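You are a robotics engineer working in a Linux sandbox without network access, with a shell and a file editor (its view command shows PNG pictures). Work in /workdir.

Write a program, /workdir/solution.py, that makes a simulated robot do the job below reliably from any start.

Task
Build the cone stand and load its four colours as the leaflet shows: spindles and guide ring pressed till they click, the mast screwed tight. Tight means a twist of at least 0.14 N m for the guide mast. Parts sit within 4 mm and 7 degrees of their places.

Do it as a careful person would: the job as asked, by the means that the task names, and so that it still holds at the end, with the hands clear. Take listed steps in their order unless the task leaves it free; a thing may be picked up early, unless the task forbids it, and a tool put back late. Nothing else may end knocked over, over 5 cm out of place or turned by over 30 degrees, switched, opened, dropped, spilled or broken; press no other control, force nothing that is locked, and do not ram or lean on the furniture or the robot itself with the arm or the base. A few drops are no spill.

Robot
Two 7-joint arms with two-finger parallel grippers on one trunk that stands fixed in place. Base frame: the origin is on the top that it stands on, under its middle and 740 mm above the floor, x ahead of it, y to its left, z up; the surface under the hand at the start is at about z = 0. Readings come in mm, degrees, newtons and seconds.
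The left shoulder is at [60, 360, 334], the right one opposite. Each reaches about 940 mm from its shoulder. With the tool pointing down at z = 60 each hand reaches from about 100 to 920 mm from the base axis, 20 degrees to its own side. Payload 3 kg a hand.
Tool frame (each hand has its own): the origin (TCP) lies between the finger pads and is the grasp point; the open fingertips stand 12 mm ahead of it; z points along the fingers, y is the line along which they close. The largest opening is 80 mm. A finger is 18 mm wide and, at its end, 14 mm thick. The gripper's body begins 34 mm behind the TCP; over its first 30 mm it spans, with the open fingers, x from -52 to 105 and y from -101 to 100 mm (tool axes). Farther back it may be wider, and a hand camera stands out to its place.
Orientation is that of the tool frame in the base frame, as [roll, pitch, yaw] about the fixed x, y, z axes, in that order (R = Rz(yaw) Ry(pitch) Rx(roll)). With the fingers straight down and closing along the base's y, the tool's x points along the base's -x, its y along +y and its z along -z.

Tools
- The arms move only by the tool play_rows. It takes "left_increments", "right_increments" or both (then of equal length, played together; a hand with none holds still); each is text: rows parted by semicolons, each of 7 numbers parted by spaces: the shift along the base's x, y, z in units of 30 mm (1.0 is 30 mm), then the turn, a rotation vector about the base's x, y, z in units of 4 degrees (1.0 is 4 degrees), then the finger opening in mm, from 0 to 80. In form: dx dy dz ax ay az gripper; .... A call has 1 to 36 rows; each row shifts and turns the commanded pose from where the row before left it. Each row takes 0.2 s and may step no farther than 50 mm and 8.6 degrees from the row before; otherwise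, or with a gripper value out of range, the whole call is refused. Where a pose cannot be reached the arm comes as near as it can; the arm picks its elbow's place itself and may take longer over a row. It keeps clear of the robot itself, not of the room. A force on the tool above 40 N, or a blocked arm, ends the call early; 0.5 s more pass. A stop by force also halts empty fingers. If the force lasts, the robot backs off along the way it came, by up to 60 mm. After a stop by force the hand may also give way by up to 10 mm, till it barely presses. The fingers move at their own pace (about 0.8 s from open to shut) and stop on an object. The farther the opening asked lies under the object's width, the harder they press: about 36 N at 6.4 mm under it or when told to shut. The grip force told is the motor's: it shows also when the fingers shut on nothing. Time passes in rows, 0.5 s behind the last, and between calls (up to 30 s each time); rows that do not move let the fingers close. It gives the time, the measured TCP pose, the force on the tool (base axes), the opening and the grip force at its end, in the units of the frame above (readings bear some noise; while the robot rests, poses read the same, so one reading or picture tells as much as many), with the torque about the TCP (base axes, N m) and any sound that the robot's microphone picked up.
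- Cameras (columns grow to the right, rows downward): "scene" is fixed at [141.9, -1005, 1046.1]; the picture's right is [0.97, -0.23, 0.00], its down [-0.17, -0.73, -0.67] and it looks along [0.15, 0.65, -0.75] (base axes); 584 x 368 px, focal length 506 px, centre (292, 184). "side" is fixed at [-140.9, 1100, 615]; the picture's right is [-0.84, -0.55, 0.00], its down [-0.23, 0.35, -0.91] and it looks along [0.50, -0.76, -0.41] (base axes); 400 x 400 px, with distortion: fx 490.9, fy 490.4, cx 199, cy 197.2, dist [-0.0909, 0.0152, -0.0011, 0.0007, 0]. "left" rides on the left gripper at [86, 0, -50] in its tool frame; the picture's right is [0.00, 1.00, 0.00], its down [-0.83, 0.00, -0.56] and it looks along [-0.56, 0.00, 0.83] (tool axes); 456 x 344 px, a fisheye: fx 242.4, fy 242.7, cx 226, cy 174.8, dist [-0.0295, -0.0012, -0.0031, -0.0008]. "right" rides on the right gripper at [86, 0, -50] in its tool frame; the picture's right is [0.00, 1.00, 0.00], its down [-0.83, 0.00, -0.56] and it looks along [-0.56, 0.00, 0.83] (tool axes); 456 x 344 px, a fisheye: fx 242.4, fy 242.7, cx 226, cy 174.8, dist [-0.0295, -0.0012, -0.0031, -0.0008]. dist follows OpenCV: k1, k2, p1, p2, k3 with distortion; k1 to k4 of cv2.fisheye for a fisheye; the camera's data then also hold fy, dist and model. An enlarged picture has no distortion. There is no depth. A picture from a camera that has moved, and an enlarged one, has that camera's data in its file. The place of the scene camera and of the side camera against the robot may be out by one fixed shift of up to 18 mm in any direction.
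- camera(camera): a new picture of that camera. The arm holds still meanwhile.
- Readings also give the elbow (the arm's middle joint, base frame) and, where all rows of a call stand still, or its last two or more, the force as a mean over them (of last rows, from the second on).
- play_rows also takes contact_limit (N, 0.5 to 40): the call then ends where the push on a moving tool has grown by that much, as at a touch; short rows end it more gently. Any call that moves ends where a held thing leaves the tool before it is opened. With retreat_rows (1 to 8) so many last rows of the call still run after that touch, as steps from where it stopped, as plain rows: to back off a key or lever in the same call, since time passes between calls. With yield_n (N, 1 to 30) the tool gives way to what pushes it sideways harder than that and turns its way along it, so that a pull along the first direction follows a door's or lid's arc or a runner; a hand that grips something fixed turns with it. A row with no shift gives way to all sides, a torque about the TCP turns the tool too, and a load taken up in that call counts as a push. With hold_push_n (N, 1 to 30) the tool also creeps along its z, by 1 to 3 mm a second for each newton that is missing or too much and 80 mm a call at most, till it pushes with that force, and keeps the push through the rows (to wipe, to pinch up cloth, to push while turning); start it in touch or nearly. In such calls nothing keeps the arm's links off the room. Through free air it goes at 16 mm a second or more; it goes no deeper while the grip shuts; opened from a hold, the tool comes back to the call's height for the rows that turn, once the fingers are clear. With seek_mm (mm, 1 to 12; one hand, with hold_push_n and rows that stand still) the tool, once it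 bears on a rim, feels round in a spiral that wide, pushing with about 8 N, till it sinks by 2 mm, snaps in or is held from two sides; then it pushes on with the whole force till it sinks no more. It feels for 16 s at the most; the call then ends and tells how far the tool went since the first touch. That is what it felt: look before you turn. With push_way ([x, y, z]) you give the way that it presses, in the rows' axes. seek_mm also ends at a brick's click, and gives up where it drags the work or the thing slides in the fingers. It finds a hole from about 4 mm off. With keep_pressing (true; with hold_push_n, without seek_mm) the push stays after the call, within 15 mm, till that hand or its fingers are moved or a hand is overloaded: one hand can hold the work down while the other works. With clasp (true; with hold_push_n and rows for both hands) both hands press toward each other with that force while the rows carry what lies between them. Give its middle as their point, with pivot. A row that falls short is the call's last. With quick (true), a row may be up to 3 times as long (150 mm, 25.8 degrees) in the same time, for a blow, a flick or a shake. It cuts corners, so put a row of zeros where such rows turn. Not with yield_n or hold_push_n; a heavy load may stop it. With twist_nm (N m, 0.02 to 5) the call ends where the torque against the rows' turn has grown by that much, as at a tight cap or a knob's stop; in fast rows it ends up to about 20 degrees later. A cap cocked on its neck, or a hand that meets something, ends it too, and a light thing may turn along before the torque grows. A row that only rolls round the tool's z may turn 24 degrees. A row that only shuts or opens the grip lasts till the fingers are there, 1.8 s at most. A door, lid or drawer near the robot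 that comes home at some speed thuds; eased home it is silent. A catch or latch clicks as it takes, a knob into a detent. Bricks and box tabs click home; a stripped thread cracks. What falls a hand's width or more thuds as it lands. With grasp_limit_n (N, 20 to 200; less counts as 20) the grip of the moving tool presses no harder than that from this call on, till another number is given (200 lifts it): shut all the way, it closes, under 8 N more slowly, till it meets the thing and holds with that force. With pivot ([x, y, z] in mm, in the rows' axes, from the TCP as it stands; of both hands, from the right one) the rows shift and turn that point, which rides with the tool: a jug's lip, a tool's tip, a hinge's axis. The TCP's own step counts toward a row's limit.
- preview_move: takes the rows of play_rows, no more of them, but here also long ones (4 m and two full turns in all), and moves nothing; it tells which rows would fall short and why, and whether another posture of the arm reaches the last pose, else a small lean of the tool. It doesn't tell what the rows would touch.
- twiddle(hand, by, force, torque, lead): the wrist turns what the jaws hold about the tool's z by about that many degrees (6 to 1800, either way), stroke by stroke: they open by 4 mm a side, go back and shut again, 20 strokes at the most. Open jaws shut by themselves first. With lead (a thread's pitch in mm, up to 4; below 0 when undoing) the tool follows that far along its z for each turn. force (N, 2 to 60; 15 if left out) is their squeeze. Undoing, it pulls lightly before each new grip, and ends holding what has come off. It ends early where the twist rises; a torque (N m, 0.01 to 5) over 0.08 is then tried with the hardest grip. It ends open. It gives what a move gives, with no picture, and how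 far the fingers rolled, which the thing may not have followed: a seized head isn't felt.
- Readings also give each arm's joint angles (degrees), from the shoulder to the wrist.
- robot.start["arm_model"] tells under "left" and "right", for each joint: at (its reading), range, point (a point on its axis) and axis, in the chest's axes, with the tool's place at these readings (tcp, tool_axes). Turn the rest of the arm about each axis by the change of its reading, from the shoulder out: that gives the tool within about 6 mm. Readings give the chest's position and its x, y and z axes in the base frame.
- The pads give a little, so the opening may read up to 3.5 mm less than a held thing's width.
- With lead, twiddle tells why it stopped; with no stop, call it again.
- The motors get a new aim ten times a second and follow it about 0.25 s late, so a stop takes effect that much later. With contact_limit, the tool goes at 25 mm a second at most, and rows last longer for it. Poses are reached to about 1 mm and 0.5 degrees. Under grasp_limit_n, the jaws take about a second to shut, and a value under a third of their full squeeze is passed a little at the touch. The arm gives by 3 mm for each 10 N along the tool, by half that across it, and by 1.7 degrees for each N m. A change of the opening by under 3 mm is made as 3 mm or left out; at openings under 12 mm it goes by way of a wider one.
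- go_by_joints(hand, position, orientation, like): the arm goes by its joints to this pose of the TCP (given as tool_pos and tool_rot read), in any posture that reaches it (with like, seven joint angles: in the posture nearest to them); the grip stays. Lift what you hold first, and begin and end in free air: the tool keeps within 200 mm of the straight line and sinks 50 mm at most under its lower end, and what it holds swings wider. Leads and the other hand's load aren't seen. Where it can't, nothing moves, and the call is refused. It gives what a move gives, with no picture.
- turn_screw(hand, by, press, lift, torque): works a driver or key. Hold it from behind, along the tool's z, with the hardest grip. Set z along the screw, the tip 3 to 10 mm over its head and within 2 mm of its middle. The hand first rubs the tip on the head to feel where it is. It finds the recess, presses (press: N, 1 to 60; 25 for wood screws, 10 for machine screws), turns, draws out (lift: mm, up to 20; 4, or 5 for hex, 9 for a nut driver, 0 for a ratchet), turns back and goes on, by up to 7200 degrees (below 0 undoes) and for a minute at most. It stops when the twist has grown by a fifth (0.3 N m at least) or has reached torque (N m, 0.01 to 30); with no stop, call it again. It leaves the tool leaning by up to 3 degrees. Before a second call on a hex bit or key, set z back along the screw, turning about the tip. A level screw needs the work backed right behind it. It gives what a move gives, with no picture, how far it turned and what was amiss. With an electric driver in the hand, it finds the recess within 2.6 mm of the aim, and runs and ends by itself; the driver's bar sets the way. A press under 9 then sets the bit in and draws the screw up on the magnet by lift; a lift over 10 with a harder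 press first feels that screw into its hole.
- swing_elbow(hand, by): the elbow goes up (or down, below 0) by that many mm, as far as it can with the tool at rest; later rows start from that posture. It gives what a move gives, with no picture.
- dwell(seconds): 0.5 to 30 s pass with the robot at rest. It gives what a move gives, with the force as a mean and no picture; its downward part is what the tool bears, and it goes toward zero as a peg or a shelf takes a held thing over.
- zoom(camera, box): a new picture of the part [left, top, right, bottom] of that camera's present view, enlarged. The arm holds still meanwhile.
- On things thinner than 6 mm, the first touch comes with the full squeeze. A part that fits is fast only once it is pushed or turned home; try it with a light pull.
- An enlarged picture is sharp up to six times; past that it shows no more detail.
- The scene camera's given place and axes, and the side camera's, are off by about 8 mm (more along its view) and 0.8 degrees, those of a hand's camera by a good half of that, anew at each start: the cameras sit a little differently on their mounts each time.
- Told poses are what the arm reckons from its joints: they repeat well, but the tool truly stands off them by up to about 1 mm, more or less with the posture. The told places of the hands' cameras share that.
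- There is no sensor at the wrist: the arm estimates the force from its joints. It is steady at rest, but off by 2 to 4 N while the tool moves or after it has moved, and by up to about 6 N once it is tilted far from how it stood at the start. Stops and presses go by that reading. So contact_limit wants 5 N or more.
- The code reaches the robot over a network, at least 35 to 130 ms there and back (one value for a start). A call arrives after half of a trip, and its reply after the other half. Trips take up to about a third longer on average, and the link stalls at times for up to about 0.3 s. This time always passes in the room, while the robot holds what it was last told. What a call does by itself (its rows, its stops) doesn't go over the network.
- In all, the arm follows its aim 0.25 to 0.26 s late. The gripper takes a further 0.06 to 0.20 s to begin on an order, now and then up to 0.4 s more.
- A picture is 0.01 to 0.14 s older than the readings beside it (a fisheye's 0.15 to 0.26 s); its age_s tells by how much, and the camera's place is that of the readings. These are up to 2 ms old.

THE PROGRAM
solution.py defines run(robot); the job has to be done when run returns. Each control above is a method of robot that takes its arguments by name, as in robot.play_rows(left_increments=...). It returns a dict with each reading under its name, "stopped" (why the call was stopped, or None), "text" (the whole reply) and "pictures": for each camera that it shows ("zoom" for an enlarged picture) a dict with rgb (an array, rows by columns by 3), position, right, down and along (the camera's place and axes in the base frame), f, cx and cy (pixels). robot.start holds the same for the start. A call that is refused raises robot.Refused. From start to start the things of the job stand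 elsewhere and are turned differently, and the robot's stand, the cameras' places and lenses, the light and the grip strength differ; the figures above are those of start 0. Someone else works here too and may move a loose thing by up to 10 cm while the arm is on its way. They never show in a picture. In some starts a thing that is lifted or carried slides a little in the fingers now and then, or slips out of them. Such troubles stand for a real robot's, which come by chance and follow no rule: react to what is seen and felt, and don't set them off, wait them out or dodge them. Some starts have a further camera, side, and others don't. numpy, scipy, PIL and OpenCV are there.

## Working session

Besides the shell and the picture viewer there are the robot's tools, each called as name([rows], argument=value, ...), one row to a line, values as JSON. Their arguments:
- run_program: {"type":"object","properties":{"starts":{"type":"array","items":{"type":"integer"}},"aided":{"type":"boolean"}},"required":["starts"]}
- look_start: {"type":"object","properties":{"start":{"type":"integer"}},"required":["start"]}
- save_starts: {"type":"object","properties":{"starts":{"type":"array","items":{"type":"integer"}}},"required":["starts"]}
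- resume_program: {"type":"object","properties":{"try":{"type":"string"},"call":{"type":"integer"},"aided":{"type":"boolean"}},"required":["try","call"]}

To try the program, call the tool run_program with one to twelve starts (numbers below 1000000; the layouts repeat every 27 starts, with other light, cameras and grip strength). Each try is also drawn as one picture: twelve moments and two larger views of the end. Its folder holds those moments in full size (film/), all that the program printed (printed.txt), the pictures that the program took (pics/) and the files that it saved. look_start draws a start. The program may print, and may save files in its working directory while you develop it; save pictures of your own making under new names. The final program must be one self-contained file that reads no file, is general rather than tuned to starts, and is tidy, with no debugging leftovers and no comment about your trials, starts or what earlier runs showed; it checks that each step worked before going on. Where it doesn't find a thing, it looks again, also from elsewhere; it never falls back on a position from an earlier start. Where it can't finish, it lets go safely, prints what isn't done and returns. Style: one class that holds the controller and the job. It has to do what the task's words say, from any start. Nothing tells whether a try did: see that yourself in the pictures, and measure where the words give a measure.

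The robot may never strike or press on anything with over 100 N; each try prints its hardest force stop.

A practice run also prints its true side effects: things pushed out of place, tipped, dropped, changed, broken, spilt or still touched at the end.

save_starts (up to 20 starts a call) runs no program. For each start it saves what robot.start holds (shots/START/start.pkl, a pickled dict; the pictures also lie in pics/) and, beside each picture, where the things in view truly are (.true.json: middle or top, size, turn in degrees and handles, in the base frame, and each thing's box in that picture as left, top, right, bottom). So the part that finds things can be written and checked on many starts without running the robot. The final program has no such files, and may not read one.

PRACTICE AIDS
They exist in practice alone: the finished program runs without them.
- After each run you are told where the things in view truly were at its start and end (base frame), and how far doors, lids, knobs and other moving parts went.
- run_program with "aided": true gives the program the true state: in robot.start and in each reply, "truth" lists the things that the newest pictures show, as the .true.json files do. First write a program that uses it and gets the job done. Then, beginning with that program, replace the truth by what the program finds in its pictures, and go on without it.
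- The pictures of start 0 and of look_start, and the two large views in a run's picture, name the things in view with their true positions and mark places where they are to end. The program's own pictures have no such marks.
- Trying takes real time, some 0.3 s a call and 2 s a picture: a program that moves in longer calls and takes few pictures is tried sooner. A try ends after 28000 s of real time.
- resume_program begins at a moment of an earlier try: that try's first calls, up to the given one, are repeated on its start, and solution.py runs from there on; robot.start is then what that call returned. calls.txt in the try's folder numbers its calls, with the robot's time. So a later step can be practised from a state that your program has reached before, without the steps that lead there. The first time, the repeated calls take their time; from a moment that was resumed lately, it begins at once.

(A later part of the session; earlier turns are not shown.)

View /workdir/dev/a.png

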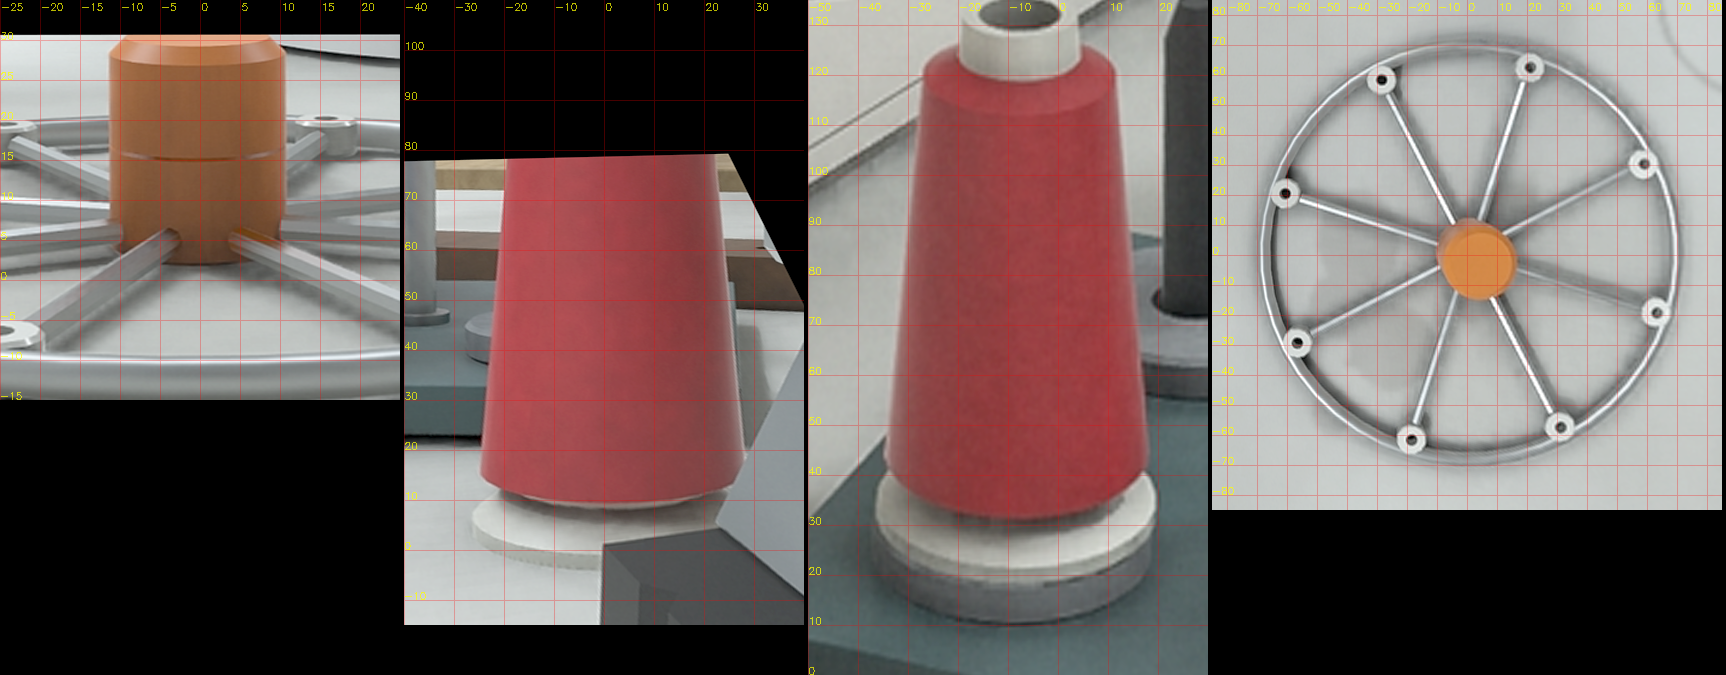

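```bash
mkdir -p /workdir/src; cd /workdir/src; cat > 00_head.py <<'E'
"""Builds the cone stand of the leaflet: mast, spindles, felt pads, cones, guide ring.

Lengths are in mm, angles in degrees. A hand pose is [x, y, z, heading, lean]: the heading is the
bearing of the hand's camera side, and a lean above 0 swings the fingers toward that side.
"""
import itertools
from types import SimpleNamespace

import cv2
import numpy as np
from scipy.optimize import least_squares
from scipy.spatial.transform import Rotation

HANDS = ("right", "left")
UP = np.array([0.0, 0.0, 1.0])

# The base plate, the block that holds the loose pins, and the leaflet.
PLATE_HALF, PLATE_TOP, HOLE_RADIUS = 95.0, 15.0, 4.2
CORNERS = np.array([[50.0, 50.0], [50.0, -50.0], [-50.0, 50.0], [-50.0, -50.0]])
BLOCK_HALF, BLOCK_TOP, BLOCK_SLOTS = (125.0, 30.0), 20.0, (-100.0, -50.0, 0.0, 50.0, 100.0)
SHEET_WIDTH, SHEET_LENGTH, SHEET_SLANT = 420.0, 297.0, 27.5
PANEL_MIDDLE, PANEL_HALF = (151.0, 67.0), 45.5

# Outline (radius, height over the foot) of each round part, and where and how it is gripped.
PARTS = {
    "mast": dict(outline=[(3.9, 0), (3.9, 11), (9, 11), (9, 14), (5, 14), (5, 137), (12, 137), (12, 161),
                          (4, 161), (4, 170.5), (3, 172)],
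                 grip=151.0, width=24.0, opening=46.0, squeeze=0.0),
    "spindle": dict(outline=[(3.9, 0), (3.9, 10), (8.5, 10), (8.5, 11.5), (7, 13), (7, 75), (4, 84)],
                    grip=58.0, width=14.0, opening=36.0, squeeze=0.0),
    "pad": dict(outline=[(28, 0), (28, 8), (27, 9)], bore=9.0,
                grip=4.5, width=56.0, opening=76.0, squeeze=50.0),
    "cone": dict(outline=[(28, 0), (28, 3), (21, 4), (21, 12), (26.3, 12), (19, 88), (12, 92), (12, 100)],
                 bore=8.0, grip=76.0, width=42.0, opening=66.0, squeeze=0.0),
    "ring": dict(outline=[(11, 0), (11, 24), (9.5, 26)],
                 grip=18.0, width=22.0, opening=44.0, squeeze=0.0),
}
RING_RADIUS = 69.0

# The hand as boxes in the tool frame (low corner, high corner), without the fingers.
HAND_BOXES = np.array([
    [[-21, -102, -100], [21, 102, -34]],
    [[-52, -19, -84], [-20, 19, -42]],
    [[72, -18, -86], [110, 18, -44]],
    [[20, -6, -98], [85, 6, -62]],
    [[-24, -95, -160], [24, 95, -100]]], float)
PAD_AHEAD = 3.5
CARRY_FLOOR = 135.0
MAX_ROWS = 36


class ConeStand:
    """The controller of both arms and their cameras, and the job itself."""

    class Trouble(Exception):
        """A step did not work out; it may be tried again."""

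    def __init__(self, robot):
        self.robot = robot
        self.state = dict(robot.start)
        self.arms = {hand: self.describe_arm(hand) for hand in HANDS}
        self.plate = self.block = self.sheet = None
        self.things = []
        self.plan = {}

    # ------------------------------------------------------------------ small geometry

    @staticmethod
    def wrap(angle, period=360.0):
        return (angle + period / 2) % period - period / 2

    @staticmethod
    def unit(vector):
        return vector / np.maximum(np.linalg.norm(vector, axis=-1, keepdims=True), 1e-9)

    @staticmethod
    def bearing(vector):
        return float(np.degrees(np.arctan2(vector[1], vector[0])))

    @staticmethod
    def yawed(angle):
        c, s = np.cos(np.radians(angle)), np.sin(np.radians(angle))
        return np.array([[c, -s, 0], [s, c, 0], [0, 0, 1]])

    def axes(self, pose):
        """The tool's axes (columns) at a hand pose."""
        c, s = np.cos(np.radians(pose[4])), np.sin(np.radians(pose[4]))
        return self.yawed(pose[3]) @ np.array([[c, 0, s], [0, -1, 0], [s, 0, -c]])

    @staticmethod
    def raised(pose, by):
        return pose + np.array([0, 0, by, 0, 0])

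E
cat > 10_arm.py <<'E'
    # ------------------------------------------------------------------ readings and kinematics

    def call(self, name, **arguments):
        reply = getattr(self.robot, name)(**arguments)
        self.state.update({key: value for key, value in reply.items() if key != "pictures"})
        return reply

    def measured(self, hand):
        """The tool's place and axes as read."""
        turn = Rotation.from_euler("xyz", self.state[hand + "_tool_rot"], degrees=True)
        return np.array(self.state[hand + "_tool_pos"], float), turn.as_matrix()

    def pose(self, hand):
        place, turn = self.measured(hand)
        heading = self.bearing(turn[:, 1]) + 90
        lean = np.degrees(np.arctan2(turn[2, 0], -turn[2, 2]))
        return np.array([*place, heading, lean])

    def joints(self, hand):
        return np.array(self.state[hand + "_joint angles"], float)

    def describe_arm(self, hand):
        model, chest = self.state["arm_model"][hand], np.array(self.state["chest position"])
        axis = self.unit(np.array(model["axis"], float))
        cross = np.array([np.cross(np.eye(3), a) for a in axis])
        place, turn = self.measured(hand)
        picture = self.state["pictures"][hand]
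        view = np.array([picture["right"], picture["down"], picture["along"]]).T
        return SimpleNamespace(
            at=np.array(model["at"]), limits=np.array(model["range"]), point=np.array(model["point"]) + chest,
            axis=axis, cross=cross, cross2=cross @ cross, tcp=np.array(model["tcp"]) + chest,
            tool=Rotation.from_matrix(np.array(model["tool_axes"]).T).as_matrix(), side=np.sign(axis[0, 2]),
            foot=(np.array(model["point"][0]) + chest) * [1, 1, 0], aim=(place, turn), opening=80.0,
            held=None, facing=None, lens=picture, mount=(turn.T @ (picture["position"] - place), turn.T @ view),
            camera_error=np.zeros(6), white=None)

    def forward(self, hand, angles):
        """The tool's place and axes, and a point and the direction of each joint's axis."""
        arm = self.arms[hand]
        change = np.radians(angles - arm.at)[:, None, None]
        turns = np.eye(3) + np.sin(change) * arm.cross + (1 - np.cos(change)) * arm.cross2
        turn, shift, points, axes = np.eye(3), np.zeros(3), [], []
        for point, axis, step in zip(arm.point, arm.axis, turns):
            points.append(turn @ point + shift)
            axes.append(turn @ axis)
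            turn = turn @ step
            shift = points[-1] - turn @ point
        return turn @ arm.tcp + shift, turn @ arm.tool, np.array(points), np.array(axes)

    def wrist_roll(self, hand, pose):
        """The last joint's angle at a pose, with the arm in an upright plane."""
        arm = self.arms[hand]
        middle = arm.limits[6].mean()
        return middle + self.wrap(arm.side * (self.bearing(pose[:3] - arm.foot) + 180 - pose[3]) - middle)

    def solve(self, hand, pose, seed=None):
        """Joint angles for a pose, near the seed or else with the elbow up; None if there are none."""
        arm, goal = self.arms[hand], self.axes(pose)
        freedom = np.ones(7)
        if seed is None:
            reach = np.linalg.norm((pose[:3] - arm.foot)[:2])
            seed = [arm.side * self.bearing(pose[:3] - arm.foot), reach / 14 - 15, 0, 215 - reach / 5.5, 0, 45,
                    self.wrist_roll(hand, pose)]
            freedom[2] = 0.15
        angles = np.array(seed, float)
        for _ in range(30):
            place, turn, points, axes = self.forward(hand, angles)
            error = np.r_[(pose[:3] - place) / 300, np.cross(turn.T, goal.T).sum(0) / 2]
            if np.linalg.norm(error) < 2e-3:
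                inside = np.all(angles > arm.limits[:, 0] + 2) and np.all(angles < arm.limits[:, 1] - 2)
                return angles if inside and angles[3] > 36 else None
            jacobian = np.vstack([np.cross(axes, place - points).T / 300, axes.T]) * freedom
            step = freedom * (jacobian.T @ np.linalg.solve(jacobian @ jacobian.T + 5e-4 * np.eye(6), error))
            angles = angles + np.degrees(step) * min(1.0, 0.4 / np.abs(step).max())
        return None

    # ------------------------------------------------------------------ clearance

    @staticmethod
    def beads(start, end, radius, gap=None):
        """Spheres (x, y, z, radius) along a line."""
        start, end = np.asarray(start, float), np.asarray(end, float)
        count = int(np.linalg.norm(end - start) / (gap or 0.8 * radius)) + 2
        return np.c_[np.linspace(start, end, count), np.full(count, radius)]

    @staticmethod
    def shape(kind):
        """Spheres that fill a part, in its own frame."""
        around = np.radians(np.arange(0, 360, 15))
        circle = np.c_[np.cos(around), np.sin(around)]
        if kind == "pad":
            return np.c_[23 * circle, np.full(24, 4.5), np.full(24, 5.5)]
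        if kind == "ring":
            rim = np.c_[RING_RADIUS * circle, np.full(24, 3.0), np.full(24, 5.0)]
            return np.vstack([rim, [[0, 0, 14, 14]]])
        heights, radii = {
            "cone": ([22, 40, 58, 76, 90], [29, 25, 24, 23, 14]),
            "spindle": (range(6, 80, 6), [7.5] * 13),
            "mast": ([*range(6, 140, 7), 145, 153, 167], [6] * 20 + [13.5, 13.5, 5])}[kind]
        return np.array([[0, 0, z, r] for z, r in zip(heights, radii)], float)

    def placed(self, kind, foot, axis):
        """The spheres of a part that stands on this foot along this axis."""
        spheres = self.shape(kind)
        return np.c_[foot + spheres[:, :3] @ self.frame_along(axis).T, spheres[:, 3]]

    def frame_along(self, axis):
        first = self.unit(np.cross(axis, [0, 1, 0] if abs(axis[1]) < 0.8 else [1, 0, 0]))
        return np.array([first, np.cross(axis, first), axis]).T

    def arm_spheres(self, hand, angles):
        """An arm that stands still, with the room that the robot keeps around itself."""
        place, turn, points, axes = self.forward(hand, angles)
        foot, shoulder, elbow, wrist = self.arms[hand].foot, points[1], points[3], points[5]
        return np.vstack([
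            self.beads(foot + 20 * UP, foot + [-80, 0, 20], 86), self.beads(foot + 70 * UP, shoulder, 72),
            self.beads(shoulder - 70 * axes[1], shoulder + 70 * axes[1], 74),
            self.beads(foot + 210 * UP, shoulder - 65 * axes[1], 70),
            self.beads(shoulder + 65 * axes[1], (shoulder + points[2]) / 2, 70), self.beads(shoulder, points[2], 74),
            self.beads(elbow - 60 * axes[3], elbow + 60 * axes[3], 76), self.beads(elbow, wrist, 80),
            self.beads(points[6], place, 110)])

    def surroundings(self, hand, without=(), other_angles=None):
        """All that the hand must keep off, as spheres."""
        other = self.other(hand)
        groups = [self.beads([0, 0, 10], [0, 0, 60], 66), self.beads([-90, 0, 108], [52, 0, 108], 46),
                  self.beads([-3, 0, 115], [-200, 0, 1040], 36), self.beads([720, -700, 500], [720, 700, 500], 70),
                  self.arm_spheres(other, self.joints(other) if other_angles is None else other_angles)]
        for slab, half, top in ((self.plate, (PLATE_HALF, PLATE_HALF), PLATE_TOP), (self.block, BLOCK_HALF, BLOCK_TOP)):
            if slab is not None:
                for y in np.linspace(10 - half[1], half[1] - 10, int(half[1] / 7)):
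                    ends = [self.on(slab, (x, y), top - 12) for x in (10 - half[0], half[0] - 10)]
                    groups.append(self.beads(*ends, 12, 14))
        if self.sheet is not None:
            for up in np.arange(0, SHEET_LENGTH + 5, 20):
                groups.append(self.beads(self.on_sheet(self.sheet, -SHEET_WIDTH / 2, up),
                                         self.on_sheet(self.sheet, SHEET_WIDTH / 2, up), 14, 20))
        groups += [self.placed(thing.kind, thing.foot, thing.axis) for thing in self.things
                   if thing.foot is not None and not any(thing is skipped for skipped in without)]
        return np.vstack(groups)

    def on(self, slab, point, height):
        """A point given in the frame of the plate or of the block."""
        return np.array([slab[0], slab[1], height]) + self.yawed(slab[2])[:, :2] @ np.asarray(point, float)

    def on_sheet(self, sheet, right, up):
        """A point of the leaflet, given from the middle of its lower edge."""
        slant = np.radians(SHEET_SLANT)
        return self.on(sheet, (up * np.sin(slant), -right), up * np.cos(slant))

    def clearance(self, hand, angles, pose, spheres, opening, load=None):
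        """The least gap between the arm, with its load (spheres in the tool frame), and these spheres."""
        _, _, points, axes = self.forward(hand, angles)
        place, turn, half = pose[:3], self.axes(pose), opening / 2
        fingers = [[[-9, half, -8], [9, half + 14, 12]], [[-9, -half - 14, -8], [9, -half, 12]],
                   [[-11, half, -34], [11, half + 27, -8]], [[-11, -half - 27, -34], [11, -half, -8]]]
        boxes = np.concatenate([HAND_BOXES, fingers])
        middles, halves = boxes.mean(1), (boxes[:, 1] - boxes[:, 0]) / 2
        lowest = place[2] + middles @ turn[2] - halves @ np.abs(turn[2])
        if lowest.min() < 0.5:
            return lowest.min() - 0.5
        gaps = [lowest[:len(HAND_BOXES)].min()]
        own = self.arms[hand].foot
        column = np.vstack([self.beads(own + 20 * UP, points[1], 72),
                            self.beads(points[1] - 70 * axes[1], points[1] + 70 * axes[1], 70)])
        near = np.vstack([spheres, column])
        near = near[np.linalg.norm(near[:, :3] - place, axis=1) < 260 + near[:, 3]]
        if len(near):
            local = (near[:, :3] - place) @ turn
            outside = np.maximum(np.abs(local[:, None] - middles) - halves, 0)
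            gaps.append((np.linalg.norm(outside, axis=2).min(1) - near[:, 3]).min())
            if load is not None:
                apart = np.linalg.norm(local[:, None] - load[:, :3], axis=2) - load[:, 3]
                gaps.append((apart.min(1) - near[:, 3]).min())
        elbow, wrist, sideways = points[3], points[5], axes[5]
        middle = (elbow + wrist) / 2
        links = [(place - 105 * turn[:, 2], place - 140 * turn[:, 2], 34),
                 (place - 145 * turn[:, 2], place - 215 * turn[:, 2], 47), (points[6], wrist, 52),
                 (wrist, wrist + 55 * sideways, 56), (wrist + 70 * sideways, middle + 70 * sideways, 46),
                 (middle, elbow, 64), (elbow - 55 * axes[3], elbow + 55 * axes[3], 62), (points[2], points[1], 62)]
        for start, end, radius in links:
            along = end - start
            share = np.clip((spheres[:, :3] - start) @ along / (along @ along), 0, 1)
            apart = np.linalg.norm(spheres[:, :3] - start - share[:, None] * along, axis=1)
            gaps += [(apart - spheres[:, 3]).min() - radius, min(start[2], end[2]) - radius]
        return min(gaps)

    def sweep(self, hand, poses, angles, spheres, opening, load=None):
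        """The least clearance along these poses and the joint angles at their end (None: out of reach)."""
        least = np.inf
        for pose in poses:
            angles = self.solve(hand, pose, angles)
            if angles is None:
                return -np.inf, None
            least = min(least, self.clearance(hand, angles, pose, spheres, opening, load))
        return least, angles

E
cat > 20_move.py <<'E'
    # ------------------------------------------------------------------ motion

    @staticmethod
    def other(hand):
        return HANDS[1 - HANDS.index(hand)]

    def between(self, hand, start, end, shares, swing):
        """Poses on a straight leg, or on a swing round the arm's own axis that the wrist can follow."""
        shares = np.asarray(shares, float)[:, None]
        if not swing:
            return start + shares * np.r_[end[:3] - start[:3], self.wrap(end[3] - start[3]), end[4] - start[4]]
        arm = self.arms[hand]
        first, last = (np.array([np.linalg.norm((p[:3] - arm.foot)[:2]), self.bearing(p[:3] - arm.foot), p[2],
                                 self.wrist_roll(hand, p), p[4]]) for p in (start, end))
        reach, bearing, height, roll, lean = (first + shares * (last - first)).T
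        return np.c_[arm.foot[0] + reach * np.cos(np.radians(bearing)), arm.foot[1] + reach * np.sin(np.radians(bearing)),
                     height, bearing + 180 - arm.side * roll, lean]

    def steps_needed(self, hand, start, end, swing, shift, turn):
        change = np.diff(self.between(hand, start, end, np.linspace(0, 1, 9), swing), axis=0)
        return 8 * max(np.linalg.norm(change[:, :3], axis=1).max() / shift,
                       np.linalg.norm(change[:, 3:], axis=1).max() / turn)

    def rows(self, hand, rows, **options):
        """Plays rows of (shift, rotation vector), minding the commanded pose."""
        arm = self.arms[hand]
        text = ";".join(" ".join("%.5f" % value for value in (*(shift / 30), *(turn / 4), arm.opening))
                        for shift, turn in rows)
        reply = self.call("play_rows", **{hand + "_increments": text}, **options)
        place, axes = arm.aim
        for shift, turn in rows:
            place, axes = place + shift, Rotation.from_rotvec(turn, degrees=True).as_matrix() @ axes
        now = self.measured(hand)
        followed = np.linalg.norm(now[0] - place) < 2 and np.abs(now[1] - axes).max() < 0.03
        arm.aim = (place, axes) if followed and not reply["stopped"] and "hold_push_n" not in options else now
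        if reply["stopped"] and "left the tool" in reply["stopped"]:
            self.lose(hand)
        return reply

    def rest(self, hand, count=1, **options):
        return self.rows(hand, [(np.zeros(3), np.zeros(3))] * count, **options)

    def set_opening(self, hand, opening):
        self.arms[hand].opening = float(np.clip(opening, 0, 80))
        self.rest(hand)

    def leg(self, hand, goal, swing=False, speed=40.0, **options):
        """One eased move to a pose. Unless a touch is expected, it has to get there."""
        arm, start = self.arms[hand], self.pose(hand)
        start[:3] = arm.aim[0]
        needed = self.steps_needed(hand, start, goal, swing, speed, 7.0)
        count = int(np.ceil(needed)) + 1
        if count > 2 and "contact_limit" not in options:
            pace = np.minimum(np.minimum(np.arange(1, count + 2), np.arange(count + 1, 0, -1)) / 2.5, 1)
        else:
            pace = np.ones(count)
        poses = self.between(hand, start, goal, np.cumsum(pace) / pace.sum(), swing)
        skew = Rotation.from_matrix(arm.aim[1] @ self.axes(start).T).as_rotvec()
        place, axes = arm.aim
        rows = []
        for number, pose in enumerate(poses, 1):
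            turned = Rotation.from_rotvec(skew * (1 - number / len(poses))).as_matrix() @ self.axes(pose)
            rows.append((pose[:3] - place, Rotation.from_matrix(turned @ axes.T).as_rotvec(degrees=True)))
            place, axes = pose[:3], turned
        for first in range(0, len(rows), MAX_ROWS):
            reply = self.rows(hand, rows[first:first + MAX_ROWS], **options)
            if reply["stopped"]:
                break
        if "contact_limit" not in options and not self.arrived(hand, goal):
            raise self.Trouble("the %s hand did not get to its pose" % hand)
        return reply

    def arrived(self, hand, goal):
        place, axes = self.measured(hand)
        return np.linalg.norm(place - goal[:3]) < 4 and np.abs(axes - self.axes(goal)).max() < 0.05

    def stand_off(self, hand, pose, height):
        """The pose at this height, drawn away from the other arm's column if that is near."""
        result = pose.copy()
        result[2] = height
        away = (pose[:3] - self.arms[self.other(hand)].foot)[:2]
        short = 290 - np.linalg.norm(away)
        if short > 0 and height > pose[2] + 60:
            toward_own = (self.arms[hand].foot - pose[:3])[:2]
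            result[:2] += short * self.unit(self.unit(away) + self.unit(toward_own))
        return result

    def route(self, hand, start, angles, goal, spheres, load=None):
        """The lowest clear way over the loose things: its legs (pose, swing) and the joint angles at its end."""
        arm, hang = self.arms[hand], 15.0
        if load is not None:
            hang = max((load[:, 3] - load[:, :3] @ self.axes(pose)[2]).max() for pose in (start, goal))
        lowest = CARRY_FLOOR + hang + (60 if load is None else 0)
        if np.linalg.norm((goal - start)[:2]) < 15 and abs(self.wrap(goal[3] - start[3])) < 20:
            gap, end = self.sweep(hand, self.between(hand, start, goal, np.linspace(0.25, 1, 4), False), angles,
                                  spheres, arm.opening, load)
            if gap > 2:
                return [(goal, False)], end
        best = None
        for height in np.arange(max(lowest, min(start[2], goal[2])), 470, 30.0):
            if height < max(start[2], goal[2]) - 100:
                continue
            over_start = self.stand_off(hand, start, max(height, start[2]))
            over_goal = self.stand_off(hand, goal, max(height, goal[2]))
            legs = [(over_start, False), (over_goal, True), (goal, False)]
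            if np.any(over_goal[:2] != goal[:2]):
                legs.insert(2, (self.raised(goal, 30), False))
            if np.any(over_start[:2] != start[:2]):
                legs.insert(0, (self.raised(start, 30), False))
            here, end, slack, used = start, angles, np.inf, []
            for pose, swing in legs:
                needed = self.steps_needed(hand, here, pose, swing, 22.0, 10.0)
                if needed > 0.05:
                    shares = np.linspace(0, 1, int(needed) + 2)[1:]
                    gap, end = self.sweep(hand, self.between(hand, here, pose, shares, swing), end, spheres,
                                          arm.opening, load)
                    slack = min(slack, gap - 12 if swing else gap - 1)
                    used.append((pose, swing))
                    if end is None:
                        break
                here = pose
            if slack > 0:
                return used, end
            if slack > -6 and (best is None or slack > best[0]):
                best = (slack, used, end)
        return best[1:] if best else (None, None)

    def travel(self, hand, goal):
        """Takes a hand, and what it holds, to a pose by a clear way."""
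        arm = self.arms[hand]
        self.unpark(hand)
        load = self.load(arm.held)
        spheres = self.surroundings(hand)
        legs, _ = self.route(hand, self.pose(hand), self.joints(hand), goal, spheres, load)
        if legs is None and load is None:
            self.withdraw(hand)
            legs, _ = self.route(hand, self.pose(hand), self.joints(hand), goal, spheres)
        if legs is None:
            raise self.Trouble("there is no clear way for the %s hand" % hand)
        for pose, swing in legs:
            self.leg(hand, pose, swing, 42.0 if load is None else 30.0)
            if swing and load is None:
                self.straighten(hand)

    def load(self, held):
        """The spheres of what a hand holds, in its tool frame."""
        return None if held is None else self.placed(held.thing.kind, held.foot, held.axis)

    def by_joints(self, hand, angles, place, axes):
        self.call("go_by_joints", hand=hand, position=[float(v) for v in place], like=[float(v) for v in angles],
                  orientation=Rotation.from_matrix(axes).as_euler("xyz", degrees=True).tolist())
        self.arms[hand].aim = self.measured(hand)

    def straighten(self, hand):
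        """Brings an elbow that has wandered sideways back up, in free air."""
        pose = self.raised(self.pose(hand), 15)
        angles = self.solve(hand, pose)
        if angles is None or np.abs(angles - self.joints(hand)).max() < 20:
            return
        if self.clearance(hand, angles, pose, self.surroundings(hand), self.arms[hand].opening) > 15:
            try:
                self.by_joints(hand, angles, pose[:3], self.axes(pose))
            except self.robot.Refused:
                pass

    def home(self, hand, bearing=0.0):
        """A pose high over the table, in easy reach, at this bearing outward from the arm's axis."""
        arm = self.arms[hand]
        direction = -arm.side * bearing
        return np.array([*(arm.foot + self.yawed(direction) @ [460, 0, 370]), direction + 180, 0.0])

    def withdraw(self, hand):
        """Lifts the hand out of where it is and takes it home."""
        pose = self.pose(hand)
        if pose[2] < 300:
            self.leg(hand, self.raised(pose, 30), contact_limit=15)
            over = self.stand_off(hand, pose, 300.0)
            while self.solve(hand, over, self.joints(hand)) is None and np.linalg.norm(over[:2] - [350, 0]) > 30:
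                over[:2] += 25 * self.unit(np.array([350, 0]) - over[:2])
            self.leg(hand, over)
        self.leg(hand, self.home(hand), swing=True)
        self.straighten(hand)

    def parked_angles(self, hand, point):
        """The idle posture: hand swung outward, the shoulder's narrow side facing the point."""
        arm = self.arms[hand]
        facing = float(np.clip(arm.side * self.bearing(point - arm.foot), -30, 70))
        if arm.facing is not None and (abs(facing - arm.facing) < 8 or np.linalg.norm((point - arm.foot)[:2]) > 380):
            facing = arm.facing
        return np.array([facing, -12, -75 - facing, 112, 0, 70, 0])

    def park(self, hand, point):
        """Gets an arm out of the way of work at this point."""
        arm = self.arms[hand]
        angles = self.parked_angles(hand, point)
        if arm.facing is None:
            self.travel(hand, self.home(hand, 75))
        if arm.facing != angles[0]:
            self.by_joints(hand, angles, *self.forward(hand, angles)[:2])
            arm.facing = angles[0]

    def unpark(self, hand):
        arm = self.arms[hand]
        if arm.facing is not None:
            pose = self.home(hand, 75)
            self.by_joints(hand, self.solve(hand, pose), pose[:3], self.axes(pose))
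            arm.facing = None

E
cat > ../dev/collect_body.py <<'E'
    def lose(self, hand): pass
    def shoot(self, hand, point, radius):
        arm=self.arms[hand]; place,turn=self.measured(hand); L=arm.lens
        c=place+turn@arm.mount[0]; V=turn@arm.mount[1]; q=(point-c)@V
        r=np.hypot(q[0],q[1]); th=np.arctan2(r,q[2]); u=np.array([L['cx'],L['cy']])+L['f']*th*(1+L['dist'][0]*th**2)*q[:2]/r
        h=max(38,L['f']*np.arctan(radius/np.linalg.norm(q)))
        box=[int(max(0,u[0]-h)),int(max(0,u[1]-h)),int(min(456,u[0]+h)),int(min(344,u[1]+h))]
        return self.call('zoom',camera=hand,box=box)['pictures']['zoom']
    def keep(self,tag,hand,pic,**k):
        self.data.append(dict(tag=tag,hand=hand,pic=pic,tool=self.measured(hand),**k))
    def collect(self):
        import pickle
        self.data=[]; T=self.state['truth']
        for h in HANDS:
            p=self.pose(h); self.leg(h,np.array([min(p[0],440),p[1],360,180,0.]))
        for h in HANDS:
            self.leg(h,np.array([380,-240*self.arms[h].side,340,180,20.]),True)
        for h in HANDS:
            r=self.call('camera',camera=h); self.keep('survey',h,r['pictures'][h]); T=T+r['truth']
        U=[]
        for t in T:
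            if not any(u['name']==t['name'] and u['centre']==t['centre'] for u in U): U.append(t)
        g=lambda n:[t for t in U if n in t['name']]
        b=g('base')[0]; self.plate=np.array([*b['centre'][:2],b['yaw']+90])
        if g('leaflet'):
            l=g('leaflet')[0]; a=l['yaw']+90; self.sheet=np.array([*(l['centre'][:2]-96*self.yawed(a)[:2,0]),a])
        for n,k in (('mast','mast'),('cone spindle','spindle'),('pad','pad'),('embroidery cone','cone'),('guide ring','ring')):
            for t in g(n): self.things.append(SimpleNamespace(kind=k,foot=np.array([*t['centre'][:2],t['foot_top_z'][0]]),axis=UP))
        for h in HANDS[::-1]:
            self.park(self.other(h),np.array([350,0,0]))
            s=self.arms[h].side
            for dx,dy,z,roll,lean in ((0,0,250,0,25),(-20,40,190,85,0),(30,-30,190,0,0),(-20,-40,190,-90,0),(0,20,190,-180,0),(10,0,150,-45,10)):
                p=np.array([self.plate[0]+dx,self.plate[1]+dy,z,0,lean]); p[3]=self.bearing(p[:3]-self.arms[h].foot)+180-s*roll
                if lean==25: self.travel(h,p)
                else: self.leg(h,p,True)
                self.keep('calib',h,self.shoot(h,self.on(self.plate,(0,0),15),105))
                print(h,self.joints(h).round(),self.solve(h,p).round())
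        h='right'
        self.travel(h,np.array([400,-100,300,180,0.]))
        self.keep('sheet',h,self.call('camera',camera=h)['pictures'][h])
        if self.sheet is not None: self.keep('panel',h,self.shoot(h,self.on_sheet(self.sheet,*PANEL_MIDDLE),80))
        for kind in ('mast','spindle','pad','cone','ring'):
            for t in [t for t in self.things if t.kind==kind]:
                top=PARTS[kind]['outline'][-1][1]; done=False
                for lean in (0,12,24):
                    for az in (180,135,225,90,270,45,315,0):
                        p=np.array([*t.foot[:2],t.foot[2]+top+45,az,lean]); q=self.solve(h,p)
                        if q is not None and self.clearance(h,q,p,self.surroundings(h),80)>8:
                            try: self.travel(h,p)
                            except self.Trouble as e: print(kind,p,e,self.state['text'][-200:]); continue
                            self.keep('hover',h,self.shoot(h,t.foot+UP*(top/2 if kind!='mast' else 145),{'mast':45,'spindle':55,'pad':50,'cone':75,'ring':90}[kind]),kind=kind,foot=t.foot)
                            done=True; break
                    if done: break
        pickle.dump(dict(data=self.data,truth=U,start={k:v for k,v in self.robot.start.items()}),open('data.pkl','wb'))

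def run(robot):
    ConeStand(robot).collect()
E
cd ..; cat src/00_head.py src/10_arm.py src/20_move.py dev/collect_body.py > solution.py; python3 -c "import solution"
```

```text
(no output)
```

run_program(starts=[1,6], aided=true)

```text
start 1: the program ran to its end; ended at 183 s after 99 calls; force stops 0; side effects: none; picture: runs/014_start1/film.png
truly, at the start (base frame, mm): cone stand base middle [326.0, 19.0, 8.0], turned -71.0 degrees; felt pad middle [298.0, 281.0, 5.0], turned -91.0 degrees; red embroidery cone middle [412.0, -185.0, 50.0], turned -106.0 degrees; felt pad middle [278.0, 355.0, 5.0], turned -92.0 degrees; yellow embroidery cone middle [190.0, -255.0, 50.0], turned -71.0 degrees; felt pad middle [414.0, 297.0, 5.0], turned -56.0 degrees; green embroidery cone middle [401.0, -272.0, 50.0], turned -78.0 degrees; felt pad middle [381.0, 422.0, 5.0], turned -76.0 degrees; blue embroidery cone middle [284.0, -209.0, 50.0], turned -93.0 degrees; cone spindle middle [222.0, 191.0, 52.0], turned -91.0 degrees; cone spindle middle [272.0, 191.0, 52.0], turned -91.0 degrees; cone spindle middle [322.0, 190.0, 52.0], turned -91.0 degrees; cone spindle middle [372.0, 189.0, 52.0], turned -91.0 degrees; guide mast middle [422.0, 188.0, 95.0], turned -91.0 degrees; guide ring middle [273.0, -391.0, 13.0], turned -92.0 degrees; cone stand leaflet middle [592.0, -13.0, 133.0], turned -99.0 degrees
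truly, at the end (base frame, mm): cone stand base middle [326.0, 19.0, 8.0], turned -71.0 degrees; felt pad middle [298.0, 281.0, 5.0], turned -91.0 degrees; red embroidery cone middle [412.0, -185.0, 50.0], turned -106.0 degrees; felt pad middle [278.0, 355.0, 5.0], turned -92.0 degrees; yellow embroidery cone middle [190.0, -255.0, 50.0], turned -71.0 degrees; felt pad middle [414.0, 297.0, 5.0], turned -56.0 degrees; green embroidery cone middle [401.0, -272.0, 50.0], turned -78.0 degrees; felt pad middle [381.0, 422.0, 5.0], turned -76.0 degrees; blue embroidery cone middle [284.0, -209.0, 50.0], turned -93.0 degrees; cone spindle middle [222.0, 191.0, 52.0], turned -91.0 degrees; cone spindle middle [272.0, 191.0, 52.0], turned -91.0 degrees; cone spindle middle [322.0, 190.0, 52.0], turned -91.0 degrees; cone spindle middle [372.0, 189.0, 52.0], turned -91.0 degrees; guide mast middle [422.0, 188.0, 95.0], turned -91.0 degrees; guide ring middle [273.0, -391.0, 13.0], turned -92.0 degrees; cone stand leaflet middle [592.0, -13.0, 133.0], turned -99.0 degrees
left [ 16.   0.  36. 126.  -0.  79.   0.] [ 52.   1.  -0. 127.   0.  77.  -0.]
left [ 10. -17.  44. 157.  20.  37.  71.] [ 51. -13.   0. 157.   0.  36.  85.]
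left [ 13.   1.  38. 142.  -1.  38.   0.] [ 51.   1.   0. 142.   0.  38.  -0.]
left [ 19.  -3.  39. 146.   4.  37. -93.] [ 57.  -3.   0. 146.   0.  37. -90.]
left [  24.   -9.   27.  152.    7.   37. -185.] [  50.   -8.    0.  152.    0.   36. -180.]
left [ 16.   5.  37. 144. -14.  41. -32.] [ 53.   3.  -0. 144. -11.  41. -35.]
right [ 49.   6.   6. 121.  -0.  78.   1.] [ 55.   6.  -0. 121.   0.  78.   0.]
right [ 51.   2.   8. 140.  -0.  38.  86.] [ 60.   2.  -0. 139.   0.  38.  85.]
right [ 45.  -2.   5. 145.   0.  37.  -0.] [ 50.  -2.  -0. 145.   0.  37.   0.]
right [ 51.  -8.   4. 152.   1.  37. -90.] [ 54.  -8.  -0. 152.   0.  36. -90.]
right [  53.    1.    3.  140.   -0.   38. -180.] [  56.    1.   -0.  141.    0.   38. -180.]
right [ 61.   8.  -5. 138.  -9.  42. -36.] [ 56.   8.  -0. 138. -10.  42. -35.]
pad [381. 422.  54.  45.  24.] there is no clear way for the right hand  0.1
right_joint angles: [0.1, -17.6, 0.0, 129.7, -0.3, 67.5, 0.4]
right_elbow: [42.9, -360.0, 660.2]
chest position: [0.1, -0.1, 334.1]
chest axes: [[1.0, 0.0, 0.0], [0.0, 1.0, 0.0], [0.0, 0.0, 1.0]]

start 6: the program ran to its end; ended at 182 s after 100 calls; force stops 0; side effects: none; picture: runs/014_start6/film.png
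truly, at the start (base frame, mm): cone stand base middle [362.0, 31.0, 8.0], turned -96.0 degrees; felt pad middle [254.0, 301.0, 5.0], turned -102.0 degrees; red embroidery cone middle [435.0, -173.0, 50.0], turned -64.0 degrees; felt pad middle [290.0, 399.0, 5.0], turned -108.0 degrees; yellow embroidery cone middle [176.0, -244.0, 50.0], turned -106.0 degrees; felt pad middle [453.0, 305.0, 5.0], turned -122.0 degrees; green embroidery cone middle [291.0, -245.0, 50.0], turned -79.0 degrees; felt pad middle [489.0, 397.0, 5.0], turned -73.0 degrees; blue embroidery cone middle [156.0, -61.0, 50.0], turned -93.0 degrees; cone spindle middle [221.0, 203.0, 52.0], turned -94.0 degrees; cone spindle middle [271.0, 200.0, 52.0], turned -94.0 degrees; cone spindle middle [321.0, 197.0, 52.0], turned -94.0 degrees; cone spindle middle [371.0, 194.0, 52.0], turned -94.0 degrees; guide mast middle [421.0, 191.0, 95.0], turned -94.0 degrees; guide ring middle [228.0, -408.0, 13.0], turned -88.0 degrees; cone stand leaflet middle [590.0, -50.0, 133.0], turned -90.0 degrees
truly, at the end (base frame, mm): cone stand base middle [362.0, 31.0, 8.0], turned -96.0 degrees; felt pad middle [254.0, 301.0, 5.0], turned -102.0 degrees; red embroidery cone middle [435.0, -173.0, 50.0], turned -64.0 degrees; felt pad middle [290.0, 399.0, 5.0], turned -108.0 degrees; yellow embroidery cone middle [176.0, -244.0, 50.0], turned -106.0 degrees; felt pad middle [453.0, 305.0, 5.0], turned -122.0 degrees; green embroidery cone middle [291.0, -245.0, 50.0], turned -79.0 degrees; felt pad middle [489.0, 397.0, 5.0], turned -73.0 degrees; blue embroidery cone middle [156.0, -61.0, 50.0], turned -93.0 degrees; cone spindle middle [221.0, 203.0, 52.0], turned -94.0 degrees; cone spindle middle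 [271.0, 200.0, 52.0], turned -94.0 degrees; cone spindle middle [321.0, 197.0, 52.0], turned -94.0 degrees; cone spindle middle [371.0, 194.0, 52.0], turned -94.0 degrees; guide mast middle [421.0, 191.0, 95.0], turned -94.0 degrees; guide ring middle [228.0, -408.0, 13.0], turned -88.0 degrees; spindle block middle [321.0, 197.0, 10.0], turned -94.0 degrees
left [ 45.   2.   3. 124.  -0.  79.   0.] [ 47.   3.  -0. 125.  -0.  77.  -0.]
left [ 36. -11.  10. 154.   4.  36.  82.] [ 46. -10.  -0. 155.  -0.  36.  85.]
left [ 39.   3.   9. 139.  -0.  39.  -0.] [ 47.   3.  -0. 139.  -0.  39.  -0.]
left [ 40.  -1.  13. 144.   0.  37. -90.] [ 53.  -1.   0. 143.  -0.  38. -90.]
left [  40.   -6.    6.  150.    1.   36. -181.] [  46.   -6.    0.  149.   -0.   36. -180.]
left [ 35.   6.  13. 141. -12.  41. -34.] [ 48.   5.  -0. 141. -10.  41. -35.]
right [ 52.  11.   0. 114.   0.  80.   0.] [ 52.  11.   0. 114.   0.  80.  -0.]
right [ 57.   6.  -0. 134.   0.  40.  85.] [ 57.   6.   0. 134.   0.  40.  85.]
right [ 47.   3.   0. 139.   0.  38.  -1.] [ 47.   3.   0. 139.   0.  39.  -0.]
right [ 47.  -3.   4. 146.   0.  37. -90.] [ 51.  -3.   0. 146.   0.  37. -90.]
right [  46.    6.    8.  135.   -2.   40. -178.] [  54.    6.    0.  135.    0.   40. -180.]
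right [ 54.  12.  -1. 132.  -9.  44. -36.] [ 53.  12.  -0. 132. -10.  44. -36.]
```

```bash
cd /workdir; ls; ls src dev runs | head -80; cat src/00_head.py
```

```text
dev
pics
runs
shots
solution.py
src
start0
dev:
a.png
am.py
b.png
collect_body.py
geo.py
kin.py
lib0.py
m0.png
m1.png
m2.png
mont.py
reach.py
tab.py
tr.py

runs:
003_start0
004_start0
005_start0
006_start0
007_start0
008_start0
009_start0
010_start0
011_start0
012_start0
013_start0
014_start1
014_start6

src:
00_head.py
10_arm.py
20_move.py
"""Builds the cone stand of the leaflet: mast, spindles, felt pads, cones, guide ring.

Lengths are in mm, angles in degrees. A hand pose is [x, y, z, heading, lean]: the heading is the
bearing of the hand's camera side, and a lean above 0 swings the fingers toward that side.
"""
import itertools
from types import SimpleNamespace

import cv2
import numpy as np
from scipy.optimize import least_squares
from scipy.spatial.transform import Rotation

HANDS = ("right", "left")
UP = np.array([0.0, 0.0, 1.0])

# The base plate, the block that holds the loose pins, and the leaflet.
PLATE_HALF, PLATE_TOP, HOLE_RADIUS = 95.0, 15.0, 4.2
CORNERS = np.array([[50.0, 50.0], [50.0, -50.0], [-50.0, 50.0], [-50.0, -50.0]])
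BLOCK_HALF, BLOCK_TOP, BLOCK_SLOTS = (125.0, 30.0), 20.0, (-100.0, -50.0, 0.0, 50.0, 100.0)
SHEET_WIDTH, SHEET_LENGTH, SHEET_SLANT = 420.0, 297.0, 27.5
PANEL_MIDDLE, PANEL_HALF = (151.0, 67.0), 45.5

# Outline (radius, height over the foot) of each round part, and where and how it is gripped.
PARTS = {
    "mast": dict(outline=[(3.9, 0), (3.9, 11), (9, 11), (9, 14), (5, 14), (5, 137), (12, 137), (12, 161),
                          (4, 161), (4, 170.5), (3, 172)],
                 grip=151.0, width=24.0, opening=46.0, squeeze=0.0),
    "spindle": dict(outline=[(3.9, 0), (3.9, 10), (8.5, 10), (8.5, 11.5), (7, 13), (7, 75), (4, 84)],
                    grip=58.0, width=14.0, opening=36.0, squeeze=0.0),
    "pad": dict(outline=[(28, 0), (28, 8), (27, 9)], bore=9.0,
                grip=4.5, width=56.0, opening=76.0, squeeze=50.0),
    "cone": dict(outline=[(28, 0), (28, 3), (21, 4), (21, 12), (26.3, 12), (19, 88), (12, 92), (12, 100)],
                 bore=8.0, grip=76.0, width=42.0, opening=66.0, squeeze=0.0),
    "ring": dict(outline=[(11, 0), (11, 24), (9.5, 26)],
                 grip=18.0, width=22.0, opening=44.0, squeeze=0.0),
}
RING_RADIUS = 69.0

# The hand as boxes in the tool frame (low corner, high corner), without the fingers.
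HAND_BOXES = np.array([
    [[-21, -102, -100], [21, 102, -34]],
    [[-52, -19, -84], [-20, 19, -42]],
    [[72, -18, -86], [110, 18, -44]],
    [[20, -6, -98], [85, 6, -62]],
    [[-24, -95, -160], [24, 95, -100]]], float)
PAD_AHEAD = 3.5
CARRY_FLOOR = 135.0
MAX_ROWS = 36


class ConeStand:
    """The controller of both arms and their cameras, and the job itself."""

    class Trouble(Exception):
        """A step did not work out; it may be tried again."""

    def __init__(self, robot):
        self.robot = robot
        self.state = dict(robot.start)
        self.arms = {hand: self.describe_arm(hand) for hand in HANDS}
        self.plate = self.block = self.sheet = None
        self.things = []
        self.plan = {}

    # ------------------------------------------------------------------ small geometry

    @staticmethod
    def wrap(angle, period=360.0):
        return (angle + period / 2) % period - period / 2

    @staticmethod
    def unit(vector):
        return vector / np.maximum(np.linalg.norm(vector, axis=-1, keepdims=True), 1e-9)

    @staticmethod
    def bearing(vector):
        return float(np.degrees(np.arctan2(vector[1], vector[0])))

    @staticmethod
    def yawed(angle):
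        c, s = np.cos(np.radians(angle)), np.sin(np.radians(angle))
        return np.array([[c, -s, 0], [s, c, 0], [0, 0, 1]])

    def axes(self, pose):
        """The tool's axes (columns) at a hand pose."""
        c, s = np.cos(np.radians(pose[4])), np.sin(np.radians(pose[4]))
        return self.yawed(pose[3]) @ np.array([[c, 0, s], [0, -1, 0], [s, 0, -c]])

    @staticmethod
    def raised(pose, by):
        return pose + np.array([0, 0, by, 0, 0])
```

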